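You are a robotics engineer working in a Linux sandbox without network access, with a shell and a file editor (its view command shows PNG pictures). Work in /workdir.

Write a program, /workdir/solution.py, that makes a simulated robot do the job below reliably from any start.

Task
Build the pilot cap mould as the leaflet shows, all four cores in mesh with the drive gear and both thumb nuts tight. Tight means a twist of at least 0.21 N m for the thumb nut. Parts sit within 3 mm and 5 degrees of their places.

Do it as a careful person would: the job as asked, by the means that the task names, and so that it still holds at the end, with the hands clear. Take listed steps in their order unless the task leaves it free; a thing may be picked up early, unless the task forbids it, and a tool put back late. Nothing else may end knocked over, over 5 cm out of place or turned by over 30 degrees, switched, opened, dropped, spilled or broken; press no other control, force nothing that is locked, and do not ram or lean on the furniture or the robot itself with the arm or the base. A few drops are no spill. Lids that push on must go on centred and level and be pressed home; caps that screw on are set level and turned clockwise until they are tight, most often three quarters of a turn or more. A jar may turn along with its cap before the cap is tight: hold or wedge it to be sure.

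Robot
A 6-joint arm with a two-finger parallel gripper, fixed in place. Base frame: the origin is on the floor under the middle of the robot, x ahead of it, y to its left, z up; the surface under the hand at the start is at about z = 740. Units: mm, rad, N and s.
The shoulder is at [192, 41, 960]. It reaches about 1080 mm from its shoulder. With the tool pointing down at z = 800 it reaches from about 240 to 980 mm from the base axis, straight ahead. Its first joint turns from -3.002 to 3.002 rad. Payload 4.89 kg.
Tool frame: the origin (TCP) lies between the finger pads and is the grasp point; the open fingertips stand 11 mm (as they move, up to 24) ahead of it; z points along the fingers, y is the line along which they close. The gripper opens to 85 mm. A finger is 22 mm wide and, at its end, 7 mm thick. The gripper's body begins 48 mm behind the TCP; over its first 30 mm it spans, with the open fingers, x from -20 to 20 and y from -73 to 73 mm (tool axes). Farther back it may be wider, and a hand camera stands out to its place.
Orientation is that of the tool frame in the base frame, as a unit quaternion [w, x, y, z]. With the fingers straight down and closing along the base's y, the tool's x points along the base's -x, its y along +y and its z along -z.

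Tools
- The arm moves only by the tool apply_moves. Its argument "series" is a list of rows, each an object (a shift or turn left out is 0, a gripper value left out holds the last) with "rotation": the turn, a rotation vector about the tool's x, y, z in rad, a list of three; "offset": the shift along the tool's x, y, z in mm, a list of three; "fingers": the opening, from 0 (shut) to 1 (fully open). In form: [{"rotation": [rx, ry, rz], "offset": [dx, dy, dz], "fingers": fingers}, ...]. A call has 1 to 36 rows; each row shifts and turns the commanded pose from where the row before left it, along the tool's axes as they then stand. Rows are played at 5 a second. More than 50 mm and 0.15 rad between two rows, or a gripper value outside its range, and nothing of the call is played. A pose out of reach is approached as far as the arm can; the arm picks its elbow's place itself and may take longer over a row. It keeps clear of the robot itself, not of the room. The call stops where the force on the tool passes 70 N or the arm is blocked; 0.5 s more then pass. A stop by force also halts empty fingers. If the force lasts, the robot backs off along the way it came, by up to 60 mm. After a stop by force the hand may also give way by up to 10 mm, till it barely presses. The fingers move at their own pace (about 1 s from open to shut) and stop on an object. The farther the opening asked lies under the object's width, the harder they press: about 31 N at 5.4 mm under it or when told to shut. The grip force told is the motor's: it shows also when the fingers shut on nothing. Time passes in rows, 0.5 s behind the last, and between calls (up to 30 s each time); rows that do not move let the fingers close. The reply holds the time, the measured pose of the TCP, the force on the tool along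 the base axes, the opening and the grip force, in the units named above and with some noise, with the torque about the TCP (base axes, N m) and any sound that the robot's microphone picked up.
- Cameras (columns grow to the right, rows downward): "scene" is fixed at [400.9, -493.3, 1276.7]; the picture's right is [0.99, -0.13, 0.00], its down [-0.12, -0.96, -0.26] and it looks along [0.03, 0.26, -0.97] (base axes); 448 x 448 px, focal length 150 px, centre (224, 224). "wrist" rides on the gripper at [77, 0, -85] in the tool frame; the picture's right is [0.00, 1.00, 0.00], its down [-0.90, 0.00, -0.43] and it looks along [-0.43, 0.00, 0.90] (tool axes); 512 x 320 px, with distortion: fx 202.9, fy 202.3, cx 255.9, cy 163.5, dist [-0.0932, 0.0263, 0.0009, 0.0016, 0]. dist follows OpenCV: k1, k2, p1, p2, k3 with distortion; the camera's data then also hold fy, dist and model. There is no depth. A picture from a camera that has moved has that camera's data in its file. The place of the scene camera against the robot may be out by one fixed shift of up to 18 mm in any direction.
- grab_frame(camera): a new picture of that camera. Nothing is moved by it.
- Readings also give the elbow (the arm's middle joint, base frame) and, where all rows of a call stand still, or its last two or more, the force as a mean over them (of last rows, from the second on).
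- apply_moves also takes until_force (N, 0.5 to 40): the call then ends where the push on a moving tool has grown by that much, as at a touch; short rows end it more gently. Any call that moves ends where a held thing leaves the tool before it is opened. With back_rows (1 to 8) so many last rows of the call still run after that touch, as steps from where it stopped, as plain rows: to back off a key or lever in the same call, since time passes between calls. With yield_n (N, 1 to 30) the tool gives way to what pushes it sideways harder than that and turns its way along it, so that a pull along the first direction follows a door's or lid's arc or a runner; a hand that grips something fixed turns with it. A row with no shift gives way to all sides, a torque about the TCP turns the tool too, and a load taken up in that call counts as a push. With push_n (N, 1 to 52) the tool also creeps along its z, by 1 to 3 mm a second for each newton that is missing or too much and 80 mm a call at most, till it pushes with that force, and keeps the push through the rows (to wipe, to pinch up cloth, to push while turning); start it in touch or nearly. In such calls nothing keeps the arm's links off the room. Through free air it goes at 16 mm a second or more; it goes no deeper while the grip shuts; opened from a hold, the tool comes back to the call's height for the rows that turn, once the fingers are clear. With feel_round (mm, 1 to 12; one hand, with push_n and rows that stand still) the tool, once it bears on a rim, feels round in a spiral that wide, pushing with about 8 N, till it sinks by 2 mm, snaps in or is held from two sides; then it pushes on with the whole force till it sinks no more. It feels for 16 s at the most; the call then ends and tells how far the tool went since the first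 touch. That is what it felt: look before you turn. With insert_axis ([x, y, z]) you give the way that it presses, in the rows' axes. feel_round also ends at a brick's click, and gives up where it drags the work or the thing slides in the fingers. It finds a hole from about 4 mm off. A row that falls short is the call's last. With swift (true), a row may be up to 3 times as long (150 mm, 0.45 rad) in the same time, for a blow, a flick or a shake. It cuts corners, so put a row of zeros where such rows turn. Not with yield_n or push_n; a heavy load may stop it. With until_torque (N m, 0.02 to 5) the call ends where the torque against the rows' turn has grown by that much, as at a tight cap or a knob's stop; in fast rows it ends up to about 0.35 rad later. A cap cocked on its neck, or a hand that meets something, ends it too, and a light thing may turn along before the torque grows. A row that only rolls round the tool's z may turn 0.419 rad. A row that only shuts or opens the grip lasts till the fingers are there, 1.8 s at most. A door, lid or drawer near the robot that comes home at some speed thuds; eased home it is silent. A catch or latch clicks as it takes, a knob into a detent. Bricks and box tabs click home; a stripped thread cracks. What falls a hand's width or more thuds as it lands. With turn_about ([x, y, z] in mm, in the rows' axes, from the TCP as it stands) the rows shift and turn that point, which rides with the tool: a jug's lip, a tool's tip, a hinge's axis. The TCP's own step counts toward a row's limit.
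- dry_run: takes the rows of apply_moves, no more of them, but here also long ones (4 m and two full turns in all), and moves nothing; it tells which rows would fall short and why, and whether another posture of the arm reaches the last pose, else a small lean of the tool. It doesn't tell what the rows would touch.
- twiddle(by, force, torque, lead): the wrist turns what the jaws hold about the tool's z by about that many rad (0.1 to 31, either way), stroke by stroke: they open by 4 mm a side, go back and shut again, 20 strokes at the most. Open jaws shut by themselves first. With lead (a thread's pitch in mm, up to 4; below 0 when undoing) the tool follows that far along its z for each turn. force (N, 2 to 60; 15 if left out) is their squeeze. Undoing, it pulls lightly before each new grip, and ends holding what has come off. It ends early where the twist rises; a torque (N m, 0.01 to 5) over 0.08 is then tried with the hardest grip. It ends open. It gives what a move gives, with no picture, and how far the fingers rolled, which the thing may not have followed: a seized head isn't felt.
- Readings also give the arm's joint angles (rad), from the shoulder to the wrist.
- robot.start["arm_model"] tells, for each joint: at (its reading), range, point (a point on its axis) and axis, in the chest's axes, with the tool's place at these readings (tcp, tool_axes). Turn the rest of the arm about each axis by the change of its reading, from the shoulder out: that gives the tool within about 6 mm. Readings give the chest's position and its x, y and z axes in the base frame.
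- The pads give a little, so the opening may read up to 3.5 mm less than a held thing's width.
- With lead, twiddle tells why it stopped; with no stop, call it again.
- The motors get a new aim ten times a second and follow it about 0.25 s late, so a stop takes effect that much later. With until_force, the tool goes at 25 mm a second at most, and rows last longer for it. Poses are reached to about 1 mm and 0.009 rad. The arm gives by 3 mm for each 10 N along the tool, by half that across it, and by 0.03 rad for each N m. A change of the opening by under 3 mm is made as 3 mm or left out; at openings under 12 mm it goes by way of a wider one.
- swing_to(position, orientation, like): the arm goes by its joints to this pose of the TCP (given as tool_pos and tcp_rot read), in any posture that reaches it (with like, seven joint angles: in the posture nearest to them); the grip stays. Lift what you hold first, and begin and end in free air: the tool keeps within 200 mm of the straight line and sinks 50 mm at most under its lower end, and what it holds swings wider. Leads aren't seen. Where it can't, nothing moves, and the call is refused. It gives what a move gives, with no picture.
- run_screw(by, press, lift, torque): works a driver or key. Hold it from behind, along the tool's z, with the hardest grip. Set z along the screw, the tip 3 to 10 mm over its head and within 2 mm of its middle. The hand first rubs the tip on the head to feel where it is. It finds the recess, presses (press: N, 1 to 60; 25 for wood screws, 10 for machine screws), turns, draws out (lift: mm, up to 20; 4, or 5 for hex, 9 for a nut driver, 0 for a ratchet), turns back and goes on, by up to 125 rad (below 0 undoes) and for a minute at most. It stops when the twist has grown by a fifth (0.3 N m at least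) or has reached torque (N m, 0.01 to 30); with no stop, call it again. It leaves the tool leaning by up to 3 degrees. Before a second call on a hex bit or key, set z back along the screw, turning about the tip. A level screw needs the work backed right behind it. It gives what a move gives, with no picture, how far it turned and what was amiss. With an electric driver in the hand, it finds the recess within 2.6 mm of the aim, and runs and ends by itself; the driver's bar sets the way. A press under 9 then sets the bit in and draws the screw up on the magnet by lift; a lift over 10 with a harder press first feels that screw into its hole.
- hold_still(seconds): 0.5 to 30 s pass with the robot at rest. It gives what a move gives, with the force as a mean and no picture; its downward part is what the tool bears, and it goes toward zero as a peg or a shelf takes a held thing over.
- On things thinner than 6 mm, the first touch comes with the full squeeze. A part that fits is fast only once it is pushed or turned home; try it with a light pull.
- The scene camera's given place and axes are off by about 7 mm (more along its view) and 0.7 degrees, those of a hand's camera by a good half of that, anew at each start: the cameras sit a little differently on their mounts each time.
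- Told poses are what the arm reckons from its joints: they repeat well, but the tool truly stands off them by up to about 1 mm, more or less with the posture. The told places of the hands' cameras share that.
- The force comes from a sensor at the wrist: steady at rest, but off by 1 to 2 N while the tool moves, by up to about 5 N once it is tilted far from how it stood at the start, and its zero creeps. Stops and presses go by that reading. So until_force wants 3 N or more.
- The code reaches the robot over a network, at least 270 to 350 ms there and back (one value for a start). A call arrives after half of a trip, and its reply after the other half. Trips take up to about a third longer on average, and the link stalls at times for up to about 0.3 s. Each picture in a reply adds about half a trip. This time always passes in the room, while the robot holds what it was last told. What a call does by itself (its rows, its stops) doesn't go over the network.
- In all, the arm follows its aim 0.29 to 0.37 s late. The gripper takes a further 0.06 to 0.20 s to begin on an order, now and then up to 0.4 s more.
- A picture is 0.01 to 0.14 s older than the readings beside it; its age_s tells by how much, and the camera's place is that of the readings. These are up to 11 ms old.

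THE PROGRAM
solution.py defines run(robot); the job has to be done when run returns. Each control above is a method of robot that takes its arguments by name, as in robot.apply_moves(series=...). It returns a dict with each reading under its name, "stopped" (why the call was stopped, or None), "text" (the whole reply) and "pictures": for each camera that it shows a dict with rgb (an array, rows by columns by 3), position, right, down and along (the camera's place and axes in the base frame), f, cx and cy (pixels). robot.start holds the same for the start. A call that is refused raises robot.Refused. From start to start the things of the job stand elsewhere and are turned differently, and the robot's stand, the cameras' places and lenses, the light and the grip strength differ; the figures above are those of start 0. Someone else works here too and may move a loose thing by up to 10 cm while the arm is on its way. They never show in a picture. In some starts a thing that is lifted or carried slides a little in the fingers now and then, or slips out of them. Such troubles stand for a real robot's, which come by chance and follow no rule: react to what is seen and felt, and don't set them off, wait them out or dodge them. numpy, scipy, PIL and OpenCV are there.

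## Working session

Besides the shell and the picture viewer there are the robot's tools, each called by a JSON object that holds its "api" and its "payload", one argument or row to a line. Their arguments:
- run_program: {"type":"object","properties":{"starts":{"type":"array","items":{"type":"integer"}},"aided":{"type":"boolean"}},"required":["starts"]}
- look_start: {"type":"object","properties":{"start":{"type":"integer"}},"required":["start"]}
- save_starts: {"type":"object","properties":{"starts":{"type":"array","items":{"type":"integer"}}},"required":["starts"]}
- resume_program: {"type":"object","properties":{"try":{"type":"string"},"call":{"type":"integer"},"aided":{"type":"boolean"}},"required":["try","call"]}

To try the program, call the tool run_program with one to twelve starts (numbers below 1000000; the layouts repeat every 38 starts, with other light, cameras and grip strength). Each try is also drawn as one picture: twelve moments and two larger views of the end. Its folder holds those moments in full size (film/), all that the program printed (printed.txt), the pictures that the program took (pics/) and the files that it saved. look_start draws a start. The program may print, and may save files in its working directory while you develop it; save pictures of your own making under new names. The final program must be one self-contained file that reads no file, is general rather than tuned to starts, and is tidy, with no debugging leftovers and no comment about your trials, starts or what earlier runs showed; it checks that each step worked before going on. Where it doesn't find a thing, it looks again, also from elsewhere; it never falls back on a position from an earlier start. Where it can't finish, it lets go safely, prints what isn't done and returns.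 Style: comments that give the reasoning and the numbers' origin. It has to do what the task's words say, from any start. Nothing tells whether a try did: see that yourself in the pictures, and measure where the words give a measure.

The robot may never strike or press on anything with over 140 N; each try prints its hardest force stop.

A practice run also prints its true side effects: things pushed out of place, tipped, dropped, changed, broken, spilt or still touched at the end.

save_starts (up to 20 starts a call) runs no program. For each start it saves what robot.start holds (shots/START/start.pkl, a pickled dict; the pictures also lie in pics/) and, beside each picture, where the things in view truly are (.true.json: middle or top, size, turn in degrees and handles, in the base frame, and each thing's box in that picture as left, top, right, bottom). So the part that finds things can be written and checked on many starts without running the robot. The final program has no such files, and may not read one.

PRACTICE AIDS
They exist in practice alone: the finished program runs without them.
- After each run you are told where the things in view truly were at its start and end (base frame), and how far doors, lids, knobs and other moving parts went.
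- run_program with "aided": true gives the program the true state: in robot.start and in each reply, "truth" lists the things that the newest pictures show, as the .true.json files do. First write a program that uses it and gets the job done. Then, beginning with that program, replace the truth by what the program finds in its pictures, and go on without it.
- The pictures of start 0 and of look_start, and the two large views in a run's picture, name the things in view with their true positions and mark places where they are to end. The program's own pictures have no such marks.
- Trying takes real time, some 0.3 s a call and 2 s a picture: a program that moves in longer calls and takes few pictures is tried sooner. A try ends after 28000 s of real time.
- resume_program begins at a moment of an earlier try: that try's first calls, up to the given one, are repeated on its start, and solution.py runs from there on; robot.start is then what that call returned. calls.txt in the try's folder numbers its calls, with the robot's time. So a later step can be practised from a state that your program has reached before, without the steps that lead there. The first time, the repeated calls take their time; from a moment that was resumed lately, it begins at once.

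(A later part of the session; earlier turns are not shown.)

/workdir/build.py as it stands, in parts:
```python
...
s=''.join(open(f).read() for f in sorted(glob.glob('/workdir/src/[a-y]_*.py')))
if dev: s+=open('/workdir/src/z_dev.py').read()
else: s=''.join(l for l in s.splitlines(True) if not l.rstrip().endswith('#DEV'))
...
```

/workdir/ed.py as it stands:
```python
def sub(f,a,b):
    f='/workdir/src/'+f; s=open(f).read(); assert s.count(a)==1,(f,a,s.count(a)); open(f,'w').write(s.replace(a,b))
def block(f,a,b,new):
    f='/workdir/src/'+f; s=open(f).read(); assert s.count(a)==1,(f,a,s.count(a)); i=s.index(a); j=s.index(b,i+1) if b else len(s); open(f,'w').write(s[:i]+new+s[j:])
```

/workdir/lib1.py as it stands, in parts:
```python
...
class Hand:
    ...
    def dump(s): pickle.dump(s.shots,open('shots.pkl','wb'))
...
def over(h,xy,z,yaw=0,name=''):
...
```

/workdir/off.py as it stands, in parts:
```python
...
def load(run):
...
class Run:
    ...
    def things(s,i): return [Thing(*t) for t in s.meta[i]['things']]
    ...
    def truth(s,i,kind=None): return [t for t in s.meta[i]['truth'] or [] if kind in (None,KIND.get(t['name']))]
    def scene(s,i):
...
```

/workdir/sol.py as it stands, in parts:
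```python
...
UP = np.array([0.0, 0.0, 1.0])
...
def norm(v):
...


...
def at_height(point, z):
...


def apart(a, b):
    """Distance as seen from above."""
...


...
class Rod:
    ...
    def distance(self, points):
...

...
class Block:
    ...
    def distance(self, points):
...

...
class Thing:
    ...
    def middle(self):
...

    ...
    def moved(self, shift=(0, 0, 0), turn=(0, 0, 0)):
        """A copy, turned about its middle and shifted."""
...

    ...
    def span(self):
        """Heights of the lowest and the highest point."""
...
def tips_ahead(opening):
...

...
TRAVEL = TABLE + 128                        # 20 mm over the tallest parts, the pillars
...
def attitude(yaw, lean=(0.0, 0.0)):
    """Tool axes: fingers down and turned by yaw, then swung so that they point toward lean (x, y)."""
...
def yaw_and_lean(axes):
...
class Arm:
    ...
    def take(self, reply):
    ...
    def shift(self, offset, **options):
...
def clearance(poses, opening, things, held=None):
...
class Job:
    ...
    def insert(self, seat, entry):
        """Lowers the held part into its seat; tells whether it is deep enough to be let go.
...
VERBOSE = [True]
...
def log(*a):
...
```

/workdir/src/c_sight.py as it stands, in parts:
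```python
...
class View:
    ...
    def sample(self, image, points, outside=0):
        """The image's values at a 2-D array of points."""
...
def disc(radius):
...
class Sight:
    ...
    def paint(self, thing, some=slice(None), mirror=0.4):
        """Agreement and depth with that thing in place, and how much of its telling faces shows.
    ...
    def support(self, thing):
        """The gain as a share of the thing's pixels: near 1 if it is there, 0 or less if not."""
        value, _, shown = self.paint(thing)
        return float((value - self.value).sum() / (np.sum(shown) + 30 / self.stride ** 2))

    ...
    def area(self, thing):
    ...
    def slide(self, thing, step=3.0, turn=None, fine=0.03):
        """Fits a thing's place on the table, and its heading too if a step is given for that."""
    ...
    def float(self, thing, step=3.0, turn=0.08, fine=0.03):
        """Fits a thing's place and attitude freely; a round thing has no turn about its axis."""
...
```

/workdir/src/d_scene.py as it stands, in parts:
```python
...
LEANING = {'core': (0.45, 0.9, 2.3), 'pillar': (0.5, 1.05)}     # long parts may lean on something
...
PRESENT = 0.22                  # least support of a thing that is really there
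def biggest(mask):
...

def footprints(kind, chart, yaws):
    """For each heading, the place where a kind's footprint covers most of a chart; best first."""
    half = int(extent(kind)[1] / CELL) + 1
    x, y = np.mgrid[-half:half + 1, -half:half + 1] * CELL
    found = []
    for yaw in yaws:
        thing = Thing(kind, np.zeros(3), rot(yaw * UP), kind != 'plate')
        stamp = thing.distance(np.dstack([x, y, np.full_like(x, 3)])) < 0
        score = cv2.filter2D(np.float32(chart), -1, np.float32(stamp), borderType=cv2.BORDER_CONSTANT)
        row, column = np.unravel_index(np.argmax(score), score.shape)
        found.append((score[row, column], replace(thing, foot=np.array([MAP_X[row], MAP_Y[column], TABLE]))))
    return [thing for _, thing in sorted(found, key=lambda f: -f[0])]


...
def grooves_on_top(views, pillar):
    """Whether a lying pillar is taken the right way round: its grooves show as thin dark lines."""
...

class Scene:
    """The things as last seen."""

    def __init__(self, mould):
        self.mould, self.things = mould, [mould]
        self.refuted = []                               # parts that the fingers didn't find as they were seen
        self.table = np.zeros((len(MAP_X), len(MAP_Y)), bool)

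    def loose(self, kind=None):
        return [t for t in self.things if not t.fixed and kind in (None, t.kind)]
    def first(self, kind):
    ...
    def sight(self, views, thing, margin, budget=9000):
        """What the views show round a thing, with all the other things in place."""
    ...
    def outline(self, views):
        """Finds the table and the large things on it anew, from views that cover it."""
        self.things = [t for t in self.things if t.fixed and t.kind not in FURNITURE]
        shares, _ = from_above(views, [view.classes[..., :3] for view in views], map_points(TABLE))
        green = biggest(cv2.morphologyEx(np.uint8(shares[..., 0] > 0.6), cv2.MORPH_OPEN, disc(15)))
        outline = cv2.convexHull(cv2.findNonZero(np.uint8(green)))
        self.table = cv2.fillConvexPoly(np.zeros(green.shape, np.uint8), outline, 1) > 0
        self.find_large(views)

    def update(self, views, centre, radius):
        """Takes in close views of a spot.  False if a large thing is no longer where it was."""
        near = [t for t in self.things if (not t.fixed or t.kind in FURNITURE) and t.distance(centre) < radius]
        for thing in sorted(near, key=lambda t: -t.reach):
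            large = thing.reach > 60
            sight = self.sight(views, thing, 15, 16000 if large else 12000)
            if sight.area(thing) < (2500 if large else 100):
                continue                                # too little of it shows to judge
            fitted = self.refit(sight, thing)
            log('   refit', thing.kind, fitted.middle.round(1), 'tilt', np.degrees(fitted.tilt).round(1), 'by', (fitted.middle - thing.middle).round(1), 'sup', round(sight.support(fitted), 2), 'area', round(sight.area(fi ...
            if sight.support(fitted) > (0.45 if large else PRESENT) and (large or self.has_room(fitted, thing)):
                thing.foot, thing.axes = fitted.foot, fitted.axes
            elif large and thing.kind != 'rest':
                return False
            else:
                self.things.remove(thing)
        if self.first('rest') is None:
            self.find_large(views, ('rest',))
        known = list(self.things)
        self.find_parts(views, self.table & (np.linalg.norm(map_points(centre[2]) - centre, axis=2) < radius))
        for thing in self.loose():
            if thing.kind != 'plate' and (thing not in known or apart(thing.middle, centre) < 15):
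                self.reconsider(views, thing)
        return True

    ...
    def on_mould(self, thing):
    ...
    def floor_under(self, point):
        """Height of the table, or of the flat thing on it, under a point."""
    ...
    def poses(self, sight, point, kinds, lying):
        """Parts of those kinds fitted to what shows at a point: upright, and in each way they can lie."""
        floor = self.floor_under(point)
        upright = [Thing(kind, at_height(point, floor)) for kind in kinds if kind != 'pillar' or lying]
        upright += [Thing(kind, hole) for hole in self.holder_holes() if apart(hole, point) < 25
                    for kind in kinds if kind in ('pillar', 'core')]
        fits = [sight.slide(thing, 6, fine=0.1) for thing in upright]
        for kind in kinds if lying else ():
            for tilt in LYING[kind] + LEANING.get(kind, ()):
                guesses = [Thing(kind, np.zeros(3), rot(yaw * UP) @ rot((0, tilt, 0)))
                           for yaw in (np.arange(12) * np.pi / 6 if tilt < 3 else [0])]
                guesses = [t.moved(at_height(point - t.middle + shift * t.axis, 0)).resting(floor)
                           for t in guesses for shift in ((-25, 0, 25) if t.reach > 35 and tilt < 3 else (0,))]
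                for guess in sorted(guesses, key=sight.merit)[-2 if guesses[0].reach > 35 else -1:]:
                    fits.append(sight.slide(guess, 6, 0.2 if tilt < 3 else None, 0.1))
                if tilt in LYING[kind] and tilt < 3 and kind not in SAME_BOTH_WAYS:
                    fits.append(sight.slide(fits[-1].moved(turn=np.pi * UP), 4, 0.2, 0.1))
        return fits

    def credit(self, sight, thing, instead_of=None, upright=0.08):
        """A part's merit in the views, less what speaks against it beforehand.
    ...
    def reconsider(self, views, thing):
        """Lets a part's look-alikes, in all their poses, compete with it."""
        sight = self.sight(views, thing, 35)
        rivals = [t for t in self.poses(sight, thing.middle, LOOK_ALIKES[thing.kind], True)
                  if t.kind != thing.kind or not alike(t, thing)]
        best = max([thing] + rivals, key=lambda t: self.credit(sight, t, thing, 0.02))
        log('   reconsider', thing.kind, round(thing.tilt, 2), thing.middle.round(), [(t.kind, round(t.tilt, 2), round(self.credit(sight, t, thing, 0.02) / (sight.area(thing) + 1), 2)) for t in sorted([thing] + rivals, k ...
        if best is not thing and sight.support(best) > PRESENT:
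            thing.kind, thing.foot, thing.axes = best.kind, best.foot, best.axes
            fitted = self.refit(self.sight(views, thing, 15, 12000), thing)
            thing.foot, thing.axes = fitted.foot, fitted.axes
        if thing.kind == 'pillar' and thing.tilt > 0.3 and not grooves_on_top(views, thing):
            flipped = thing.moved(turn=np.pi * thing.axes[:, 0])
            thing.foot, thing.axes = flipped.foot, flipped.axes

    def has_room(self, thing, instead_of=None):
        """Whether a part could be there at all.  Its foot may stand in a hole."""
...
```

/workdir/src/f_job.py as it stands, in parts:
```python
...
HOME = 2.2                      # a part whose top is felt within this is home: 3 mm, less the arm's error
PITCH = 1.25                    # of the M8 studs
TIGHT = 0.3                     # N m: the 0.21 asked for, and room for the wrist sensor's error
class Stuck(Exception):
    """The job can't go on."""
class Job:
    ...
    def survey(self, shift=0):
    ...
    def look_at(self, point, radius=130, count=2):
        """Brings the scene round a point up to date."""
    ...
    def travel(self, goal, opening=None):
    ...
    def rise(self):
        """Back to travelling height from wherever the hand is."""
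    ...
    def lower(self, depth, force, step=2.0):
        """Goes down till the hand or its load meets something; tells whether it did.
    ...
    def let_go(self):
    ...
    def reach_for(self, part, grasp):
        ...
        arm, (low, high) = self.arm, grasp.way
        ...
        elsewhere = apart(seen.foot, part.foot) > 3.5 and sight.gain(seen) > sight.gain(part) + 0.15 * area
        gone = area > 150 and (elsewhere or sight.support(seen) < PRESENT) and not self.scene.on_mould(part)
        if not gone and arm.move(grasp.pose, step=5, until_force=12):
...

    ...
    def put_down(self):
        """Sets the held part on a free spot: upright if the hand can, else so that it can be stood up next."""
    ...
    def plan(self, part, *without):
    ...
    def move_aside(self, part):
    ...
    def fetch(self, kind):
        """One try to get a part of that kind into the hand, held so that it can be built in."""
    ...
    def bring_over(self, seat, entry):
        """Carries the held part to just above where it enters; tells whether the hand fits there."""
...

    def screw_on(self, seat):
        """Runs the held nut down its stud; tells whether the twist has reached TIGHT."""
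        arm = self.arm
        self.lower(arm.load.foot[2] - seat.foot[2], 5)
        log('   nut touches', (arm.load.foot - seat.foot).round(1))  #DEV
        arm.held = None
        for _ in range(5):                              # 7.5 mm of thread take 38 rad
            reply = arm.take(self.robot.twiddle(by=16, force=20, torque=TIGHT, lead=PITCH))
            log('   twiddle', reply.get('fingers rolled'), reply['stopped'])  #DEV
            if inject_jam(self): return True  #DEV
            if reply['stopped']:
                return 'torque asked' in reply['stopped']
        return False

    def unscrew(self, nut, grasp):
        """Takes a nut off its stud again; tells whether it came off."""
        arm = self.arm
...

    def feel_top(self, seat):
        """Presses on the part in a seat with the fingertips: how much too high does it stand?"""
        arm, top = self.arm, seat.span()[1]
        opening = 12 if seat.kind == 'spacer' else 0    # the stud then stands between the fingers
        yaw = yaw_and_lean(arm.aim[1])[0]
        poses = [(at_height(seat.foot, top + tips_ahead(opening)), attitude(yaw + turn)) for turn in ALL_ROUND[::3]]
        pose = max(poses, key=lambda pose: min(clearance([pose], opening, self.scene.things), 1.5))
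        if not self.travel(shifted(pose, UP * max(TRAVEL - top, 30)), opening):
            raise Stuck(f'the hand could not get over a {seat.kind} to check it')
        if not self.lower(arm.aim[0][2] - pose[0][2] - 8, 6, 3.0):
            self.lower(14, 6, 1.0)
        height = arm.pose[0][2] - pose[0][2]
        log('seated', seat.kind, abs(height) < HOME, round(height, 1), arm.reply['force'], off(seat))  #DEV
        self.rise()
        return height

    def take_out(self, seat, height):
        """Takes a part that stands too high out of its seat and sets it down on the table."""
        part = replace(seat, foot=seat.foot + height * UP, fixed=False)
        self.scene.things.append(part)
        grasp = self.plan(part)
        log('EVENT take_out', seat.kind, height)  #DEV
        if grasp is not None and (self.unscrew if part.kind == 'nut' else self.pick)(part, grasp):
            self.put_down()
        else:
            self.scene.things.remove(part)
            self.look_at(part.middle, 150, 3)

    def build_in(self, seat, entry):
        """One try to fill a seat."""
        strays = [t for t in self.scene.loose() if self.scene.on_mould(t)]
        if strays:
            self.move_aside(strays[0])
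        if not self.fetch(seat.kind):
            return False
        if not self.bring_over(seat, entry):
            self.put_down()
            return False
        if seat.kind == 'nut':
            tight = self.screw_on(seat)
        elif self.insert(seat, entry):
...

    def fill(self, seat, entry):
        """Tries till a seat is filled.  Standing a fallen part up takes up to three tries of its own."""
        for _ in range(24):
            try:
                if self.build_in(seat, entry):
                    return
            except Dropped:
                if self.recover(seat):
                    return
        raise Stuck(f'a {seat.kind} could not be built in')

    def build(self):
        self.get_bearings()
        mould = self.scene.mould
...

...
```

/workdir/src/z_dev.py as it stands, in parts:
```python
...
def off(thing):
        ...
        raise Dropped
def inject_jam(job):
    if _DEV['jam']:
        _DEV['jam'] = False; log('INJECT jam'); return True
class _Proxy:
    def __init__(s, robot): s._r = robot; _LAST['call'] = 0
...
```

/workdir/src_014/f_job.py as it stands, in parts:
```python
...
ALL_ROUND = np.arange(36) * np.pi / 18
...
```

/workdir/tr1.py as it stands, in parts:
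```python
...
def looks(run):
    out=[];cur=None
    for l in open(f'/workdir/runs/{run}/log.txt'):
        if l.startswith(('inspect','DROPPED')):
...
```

```bash
cd /workdir && cat > /tmp/e7.py <<'E'
import sys; sys.path.insert(0,'/workdir')
from ed import *
sub('c_sight.py','''        """The gain as a share of the thing's pixels: near 1 if it is there, 0 or less if not."""
        value, _, shown = self.paint(thing)
''','''        """The gain as a share of the thing's pixels: near 1 if it is there, 0 or less if not."""
        value, _, shown = self.paint(thing, mirror=0.0)
''')
f='d_scene.py'
sub(f,"""                    fits.append(sight.slide(fits[-1].moved(turn=np.pi * UP), 4, 0.2, 0.1))
""","""                    fits.append(sight.slide(fits[-1].moved(turn=np.pi * UP), 4, 0.2, 0.1))
            if kind in LEANING:
                fits.append(sight.float(max((t for t in fits if t.kind == kind and t.tilt > 0.01), key=sight.merit), 4, 0.15, 0.1))
""")
sub(f,"""        if thing.kind == 'pillar' and thing.tilt > 0.3 and not grooves_on_top(views, thing):
""","""        if (thing.kind == 'pillar' and thing.tilt > 0.3 and not grooves_on_top(views, thing)
                or thing.kind == 'nut' and np.sin(thing.tilt) < 0.2 and collar_shows(views, thing) != (thing.tilt > 1)):
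""")
sub(f,"""class Scene:
""",'''def collar_shows(views, nut):
    """Whether a flat nut is upside down, which hardly changes its outline.

    The bore then opens 6 mm above the wide golden face, so a slanted view shifts the two apart.
    The collar's own face takes a third off that shift.
    """
    x, y = np.mgrid[-22:22.1:0.5, -22:22.1:0.5]
    points, radius = at_height(nut.middle, nut.span()[1]) + np.dstack([x, y, 0 * x]), np.hypot(x, y)
    shifts, slants = 0.0, 0.0
    for view in views:
        redness = view.sample(np.float32(view.rgb), points) @ (1, 0, -0.5)
        gold = biggest(redness > 0.62 * np.median(redness[(radius > 6) & (radius < 10)]))
        whole = hull(gold)
        bore = biggest(whole & ~gold & (radius < 8))
        if bore.sum() > 40 and view.sample(np.float32(view.free), points)[radius < 16].min() > 0.5:
            slant = (nut.middle - view.eye)[:2] / (view.eye - nut.middle)[2]
            shifts += slant @ (x[bore].mean() - x[whole].mean(), y[bore].mean() - y[whole].mean())
            slants += slant @ slant
    log('   collar', round(shifts / (slants + 1e-6), 1), round(slants, 2))  #DEV
    return shifts > 1.7 * slants if slants > 0.1 else nut.tilt > 1


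class Scene:
''')
sub(f,"""def footprints(""",'''def hull(mask):
    corners = cv2.convexHull(cv2.findNonZero(np.uint8(mask))) if mask.any() else None
    return mask if corners is None else cv2.fillConvexPoly(np.zeros(mask.shape, np.uint8), corners, 1) > 0


def footprints(''')
sub(f,"""        green = biggest(cv2.morphologyEx(np.uint8(shares[..., 0] > 0.6), cv2.MORPH_OPEN, disc(15)))
        outline = cv2.convexHull(cv2.findNonZero(np.uint8(green)))
        self.table = cv2.fillConvexPoly(np.zeros(green.shape, np.uint8), outline, 1) > 0
""","""        self.table = hull(biggest(cv2.morphologyEx(np.uint8(shares[..., 0] > 0.6), cv2.MORPH_OPEN, disc(15))))
""")
E
python3 /tmp/e7.py; cat > tr3.py <<'E'
# support of known things (true or phantom) in the looks of runs
from off import *
import tr1,collections
VERBOSE[0]=False
D=collections.defaultdict(list)
for run in sys.argv[1:]:
    R=Run(run)
    for kind,p,pics,why in tr1.looks(run)[:45]:
        if why!='inspect' or kind=='plate': continue
        sc=R.scene(pics[0]); V=[R.view(i) for i in pics]
        for t in sc.loose():
            if t.kind!='plate' and t.distance(p)<130:
                s=sc.sight(V,t,15,12000)
                if s.area(t)<100: continue
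                real=any(norm(t.middle-u['centre'])<8 for i in pics for u in R.truth(i,t.kind))
                D[(t.kind,t.tilt>0.3,real,bool(apart(t.middle,p)<5))].append((round(s.support(s.slide(t,2,fine=0.2)),2),run[9:]+':%d'%pics[0]))
pickle.dump(dict(D),open('/tmp/sup%s.pkl'%sys.argv[1],'wb'))
E
time (python3 tr3.py 015_start{4,5,6,7,8,10} 014_start{9,14,17} & sleep 1; python3 tr3.py 015_start{11,12,15,16,18,20} 014_start{19,21,29,31}; wait); python3 - <<'E'
import pickle,glob,collections
D=collections.defaultdict(list)
for f in glob.glob('/tmp/sup0*.pkl'):
    for k,v in pickle.load(open(f,'rb')).items(): D[k]+=v
for k,v in sorted(D.items(),key=lambda kv:(kv[0][2],kv[0][0],kv[0][1])):
    v.sort(reverse=not k[2]); print(k[0],'lying'*k[1],'REAL' if k[2] else 'gone','target'*k[3],len(v),'med',v[len(v)//2][0],v[:3])
E
```

```text
bush  gone target 6 med -0.8 [(0.85, '14:37'), (-0.57, '12:38'), (-0.6, '9:34')]
core lying gone  1 med 0.68 [(0.68, '17:54')]
core lying gone target 1 med 0.58 [(0.58, '21:105')]
nut  gone  1 med -0.14 [(-0.14, '9:89')]
pillar  gone  14 med -0.09 [(0.19, '8:88'), (-0.0, '9:42'), (-0.0, '9:34')]
pillar  gone target 31 med -0.02 [(0.73, '6:152'), (0.04, '18:274'), (0.0, '18:775')]
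pillar lying gone  5 med 0.47 [(0.99, '9:52'), (0.79, '9:34'), (0.47, '9:42')]
pillar lying gone target 2 med -0.03 [(0.46, '15:141'), (-0.03, '18:446')]
spacer  gone target 5 med 0.58 [(0.62, '16:185'), (0.58, '6:175'), (0.58, '10:162')]
spacer lying gone target 4 med 0.71 [(0.73, '16:179'), (0.71, '6:169'), (0.71, '10:156')]
spacer lying gone  1 med 0.71 [(0.71, '10:151')]
bush  REAL target 97 med 0.86 [(0.75, '9:42'), (0.8, '9:52'), (0.83, '31:43')]
bush  REAL  21 med 0.81 [(0.46, '18:25'), (0.47, '11:35'), (0.71, '9:42')]
bush lying REAL target 13 med 0.77 [(0.58, '7:32'), (0.73, '8:53'), (0.75, '12:58')]
core  REAL  65 med 0.54 [(0.12, '17:43'), (0.25, '20:30'), (0.28, '8:64')]
core  REAL target 95 med 0.56 [(0.39, '17:80'), (0.41, '21:85'), (0.42, '18:76')]
core lying REAL target 28 med 0.64 [(0.55, '16:89'), (0.56, '31:84'), (0.57, '15:96')]
core lying REAL  18 med 0.63 [(0.41, '11:68'), (0.52, '29:37'), (0.52, '29:60')]
gear  REAL target 26 med 0.87 [(0.84, '16:58'), (0.85, '11:55'), (0.85, '14:55')]
gear  REAL  8 med 0.84 [(0.82, '8:25'), (0.84, '11:30'), (0.84, '11:40')]
gear lying REAL target 1 med 0.75 [(0.75, '16:52')]
nut  REAL  61 med 0.87 [(0.71, '6:164'), (0.75, '17:48'), (0.76, '15:182')]
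nut  REAL target 70 med 0.9 [(0.7, '10:186'), (0.71, '15:191'), (0.73, '20:235')]
nut lying REAL  1 med 0.72 [(0.72, '6:204')]
nut lying REAL target 4 med 0.68 [(0.41, '11:252'), (0.42, '11:246'), (0.68, '11:249')]
pillar  REAL  71 med 0.46 [(0.0, '18:25'), (-0.0, '18:25'), (0.0, '29:31')]
pillar  REAL target 59 med 0.54 [(0.29, '20:127'), (0.3, '16:101'), (0.32, '4:100')]
pillar lying REAL  17 med 0.64 [(0.32, '15:127'), (0.46, '7:124'), (0.55, '5:102')]
pillar lying REAL target 23 med 0.69 [(0.53, '10:125'), (0.53, '5:143'), (0.54, '11:114')]
spacer  REAL  28 med 0.62 [(0.32, '5:25'), (0.47, '15:155'), (0.52, '21:130')]
spacer  REAL target 46 med 0.59 [(0.36, '5:162'), (0.45, '5:159'), (0.52, '20:164')]
spacer lying REAL target 3 med 0.7 [(0.67, '20:182'), (0.7, '4:148'), (0.71, '20:176')]
real	1m0.666s
user	1m59.438s
sys	0m0.733s
```

```bash
cd /workdir && cat > /tmp/e8.py <<'E'
import sys; sys.path.insert(0,'/workdir')
from ed import *
f='d_scene.py'
block(f,"            if sight.support(fitted) > (0.45 if large else PRESENT) and","        if self.first('rest') is None",'''            support = sight.support(fitted)
            if support > (0.45 if large else PRESENT) and (large or self.has_room(fitted, thing)):
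                thing.foot, thing.axes = fitted.foot, fitted.axes
            elif large and thing.kind != 'rest':
                return False
            elif abs(support) > 0.05 or apart(thing.middle, centre) < 15:   # else only a mirroring flank shows
                self.things.remove(thing)
''')
f='f_job.py'
sub(f,"(elsewhere or sight.support(seen) < PRESENT)","(elsewhere or sight.support(seen) < 0)")
block(f,"    def screw_on(self, seat):","    def unscrew(",'''    def screw_on(self, seat):
        """Runs the held nut down its stud; tells whether the twist has reached TIGHT."""
        arm = self.arm
        self.lower(arm.load.foot[2] - seat.foot[2], 5)
        log('   nut touches', (arm.load.foot - seat.foot).round(1))  #DEV
        if arm.load.foot[2] - seat.foot[2] < 4:         # its thread meets the stud's 7.5 mm up, unless it is upside down
            return False
        arm.held = None
        for _ in range(5):                              # 7.5 mm of thread take 38 rad
            reply = arm.take(self.robot.twiddle(by=16, force=20, torque=TIGHT, lead=PITCH))
            log('   twiddle', reply.get('fingers rolled'), reply['stopped'])  #DEV
            if reply['stopped']:
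                return 'torque asked' in reply['stopped']
        return False

''')
block(f,"    def feel_top(self, seat):","    def fill(self",'''    def feel_top(self, seat):
        """Presses on the part in a seat with the fingertips: how much too high does it stand?"""
        arm, top = self.arm, seat.span()[1]
        opening = 14 if seat.kind in ('gear', 'spacer', 'nut') else 0      # a pin or stud passes between the fingers
        yaw, tips = yaw_and_lean(arm.aim[1])[0], tips_ahead(opening)
        poses = [(at_height(seat.foot, top + tips), attitude(yaw + turn)) for turn in ALL_ROUND[::3]]
        pose = max(poses, key=lambda pose: min(clearance([pose], opening, self.scene.things), 1.5))
        if not self.travel((at_height(seat.foot, max(arm.aim[0][2], TRAVEL + tips)), pose[1]), opening):
            raise Stuck(f'the hand could not get over a {seat.kind} to check it')
        if not self.lower(arm.aim[0][2] - pose[0][2] - 8, 6, 3.0):
            self.lower(14, 6, 1.0)
        height = arm.pose[0][2] - pose[0][2]
        log('seated', seat.kind, abs(height) < HOME, round(height, 1), arm.reply['force'], off(seat))  #DEV
        self.rise()
        return height

    def check(self, seat, fast=True):
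        """Tells whether a part that was let go over its seat is home; if it isn't, takes it out."""
        height = self.feel_top(seat)
        if fast and abs(height) < HOME:
            return True
        part = replace(seat, foot=seat.foot + height * UP, fixed=False)
        grasp = self.plan(part) if height > -HOME else None         # else it has fallen beside its seat
        log('EVENT take_out', seat.kind, height)  #DEV
        self.scene.things.append(part)
        if grasp is not None and (self.unscrew if part.kind == 'nut' else self.pick)(part, grasp):
            self.put_down()
        else:
            self.scene.things.remove(part)
            self.find_fallen(part)
        return False

    def find_fallen(self, part):
        """Looks under the place where a part was last, and if need be all over."""
        known = len(self.scene.loose(part.kind))
        if part.kind != 'plate':
            self.look_at(at_height(part.middle, self.scene.floor_under(part.middle) + 15), 200, 3)
        if len(self.scene.loose(part.kind)) <= known:
            self.survey()

    def build_in(self, seat, entry):
        """One try to fill a seat."""
        strays = [t for t in self.scene.loose() if self.scene.on_mould(t)]
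        if strays:
            self.move_aside(strays[0])
        if not self.fetch(seat.kind):
            return False
        fast = True
        if self.bring_over(seat, entry):
            if seat.kind == 'nut':
                fast = self.screw_on(seat)
            elif self.insert(seat, entry):
                self.let_go()
        self.rise()
        if self.arm.held is None:
            return self.check(seat, fast)
        self.put_down()
        return False

    def recover(self, seat):
        """Finds the part that has slipped out of the fingers; tells whether it fell into its seat."""
        lost, self.arm.held = self.arm.load, None
        log('DROPPED', lost.kind, lost.middle.round(), self.arm.reply['stopped'])  #DEV
        self.rise()
        if lost.kind == seat.kind and apart(lost.foot, seat.foot) < 8:
            return self.check(seat, seat.kind != 'nut')
        self.find_fallen(lost)
        return False

''')
block(f,"    def fill(self","    def build(self)",'''    def fill(self, seat, entry):
        """Tries till a seat is filled.  Standing a fallen part up takes up to three tries of its own."""
        dropped = False
        for _ in range(24):
            try:
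                if self.recover(seat) if dropped else self.build_in(seat, entry):
                    return
                dropped = False
            except Dropped:
                dropped = True
        raise Stuck(f'a {seat.kind} could not be built in')

''')
block('z_dev.py',"def inject_jam(job):","class _Proxy","")
E
python3 /tmp/e8.py; time (python3 tr2.py 015_start{4,5,6,7,8,10} > /tmp/a.txt & sleep 1; python3 tr2.py 015_start{11,12,15,16,18,20} 014_start{2,27,31} > /tmp/b.txt; wait); cat /tmp/a.txt /tmp/b.txt | sed 's/array//g' | grep -v "^01._start"
```

```text
start4 D 104 pillar [ 539. -135.  752.] 85 -> ('pillar', ([ 1.5, -0.2, -4. ]), 90) 
start6 D 123 pillar [728. -83. 765.] 112 -> ('pillar', ([ 1.7, -2. , -3.2]), 119) [('bush', ([655.,  27., 754.]))]
start11 i 246 nut [ 615. -281.  823.] 180 -> None 
start15 D 124 pillar [587. -67. 762.] 108 -> None 
start15 i 141 pillar [587. -67. 762.] 108 -> None 
real	5m7.163s
user	9m59.965s
sys	0m0.679s
```

```bash
cd /workdir; ls; ls src; wc -l src/*; cat src/z_dev.py
```

```text
brief.py
build.py
cam.py
ed.py
ins.py
lib0.py
lib1.py
mont.py
mosaic.py
off.py
pics
runs
shots
sol.py
solution.py
src
src_014
st.py
start0
surv.sh
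t1.py
t2.py
t3.py
t4.py
t5.py
t6.py
t7.py
t8.py
t9.py
t_cal.py
t_cls.py
t_geo.py
tc.py
tr1.py
tr2.py
tr3.py
truth.py
v
a_base.py
b_models.py
c_sight.py
d_scene.py
e_arm.py
f_job.py
z_dev.py
   63 src/a_base.py
  233 src/b_models.py
  330 src/c_sight.py
  328 src/d_scene.py
  423 src/e_arm.py
  469 src/f_job.py
   56 src/z_dev.py
 1902 total


import pickle as _pickle, sys as _sys, time as _time, traceback as _tb
_LOG = open('log.txt', 'w') if __name__ != 'sol' else _sys.stdout
VERBOSE = [True]
_TRUTH, _META, _LAST = [], [], {}
_KIND = {'bronze bush': 'bush', 'geared core': 'core', 'drive gear': 'gear', 'guide pillar': 'pillar', 'black spacer': 'spacer', 'stripper plate': 'plate', 'thumb nut': 'nut', 'core holder': 'holder', 'plate rest': 'rest', 'leaflet': 'leaflet'}
np.set_printoptions(suppress=True, linewidth=200)
def log(*a):
    if VERBOSE[0]:
        print(*a, file=_LOG, flush=True)
def off(thing):
    for truth in _TRUTH[::-1][:25]:
        L = [t for t in truth if _KIND.get(t['name']) == thing.kind and norm(np.array(t['centre']) - thing.middle) < 25]
        if L:
            t = min(L, key=lambda t: norm(np.array(t['centre']) - thing.middle))
            return 'ERR %s t%d' % ((thing.middle - t['centre']).round(1), t['tilt'])
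    return 'ERR none' if _TRUTH else ''
def record(view, held):
    _META.append(dict(tcp=view.tcp, axes=view.tool_axes, opening=view.opening, truth=_LAST.get('truth'), call=_LAST['call'],
                      held=None if held is None else (held.kind, held.foot, held.axes), error=_LAST['job'].camera_error, green=_LAST['job'].green,
                      things=[] if _LAST['job'].scene is None else [(t.kind, t.foot, t.axes, t.fixed) for t in _LAST['job'].scene.things]))
    log('   pic', len(_META) - 1, 'call', _LAST['call'], '' if held is None else 'held ' + off(carried(held, (view.tcp, view.tool_axes))))
_DEV = dict(drop=0.6, jam=True, count={})
def inject_drop(job):
    arm = job.arm; kind = arm.held.kind; rng = np.random.default_rng(int(abs(arm.pose[0][0]) * 1000 + arm.reply['t'] * 10))
    if _DEV['count'].get(kind, 0) < 1 + (kind in ('nut', 'pillar')) and sum(_DEV['count'].values()) < 6 and rng.random() < _DEV['drop'] * (1 if PARTS[kind] < 4 else 0.4):
        _DEV['count'][kind] = _DEV['count'].get(kind, 0) + 1
        yaw, lean = yaw_and_lean(arm.aim[1]); lean = rng.uniform(0.0, 0.5) * (kind != 'plate') * heading(rng.uniform(0, 6.3))[:2]
        goal = (arm.aim[0] - rng.uniform(0, 60) * heading(polar(arm.aim[0])[1]) - UP * rng.uniform(0, 40) * 0, attitude(yaw, lean))
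        if arm_joints(goal) is not None: arm.move(goal)
        log('INJECT', kind); arm.play([], opening=arm.width + 15, still=2); arm.reply['stopped'] = 'dev'
        raise Dropped
class _Proxy:
    def __init__(s, robot): s._r = robot; _LAST['call'] = 0
    def __getattr__(s, name):
        f = getattr(s._r, name)
        if name in ('start', 'Refused'): return f
        def call(**kw):
            r = f(**kw); _LAST['call'] += 1
            if r.get('truth'): _TRUTH.append(r['truth']); _LAST['truth'] = r['truth']
            known = ('t', 'tool_pos', 'tcp_rot', 'force', 'mean force', 'ft_torque', 'opening', 'grasp_force', 'joint angles', 'elbow', 'chest position', 'chest axes', "joints allow a turn about the tool's z of", 'fingers rolled', 'strokes', 'stopped')
            odd = [l for l in r['text'].split('\n') if l.split(':')[0] not in known and not l.startswith('stopped')]
            if odd and name != 'grab_frame': log('   NOTE', odd)
            return r
        return call
_run, _init = run, Job.__init__
def _init2(self, robot): _init(self, robot); _LAST['job'] = self
Job.__init__ = _init2
def run(robot):
    t0 = _time.process_time()
    try: _run(_Proxy(robot))
    except Exception: log(_tb.format_exc()); print(_tb.format_exc()[-600:])
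    finally:
        log('cpu', round(_time.process_time() - t0))
        _pickle.dump(dict(meta=_META, table=None if _LAST['job'].scene is None else np.packbits(_LAST['job'].scene.table)), open('meta.pkl', 'wb'))
```

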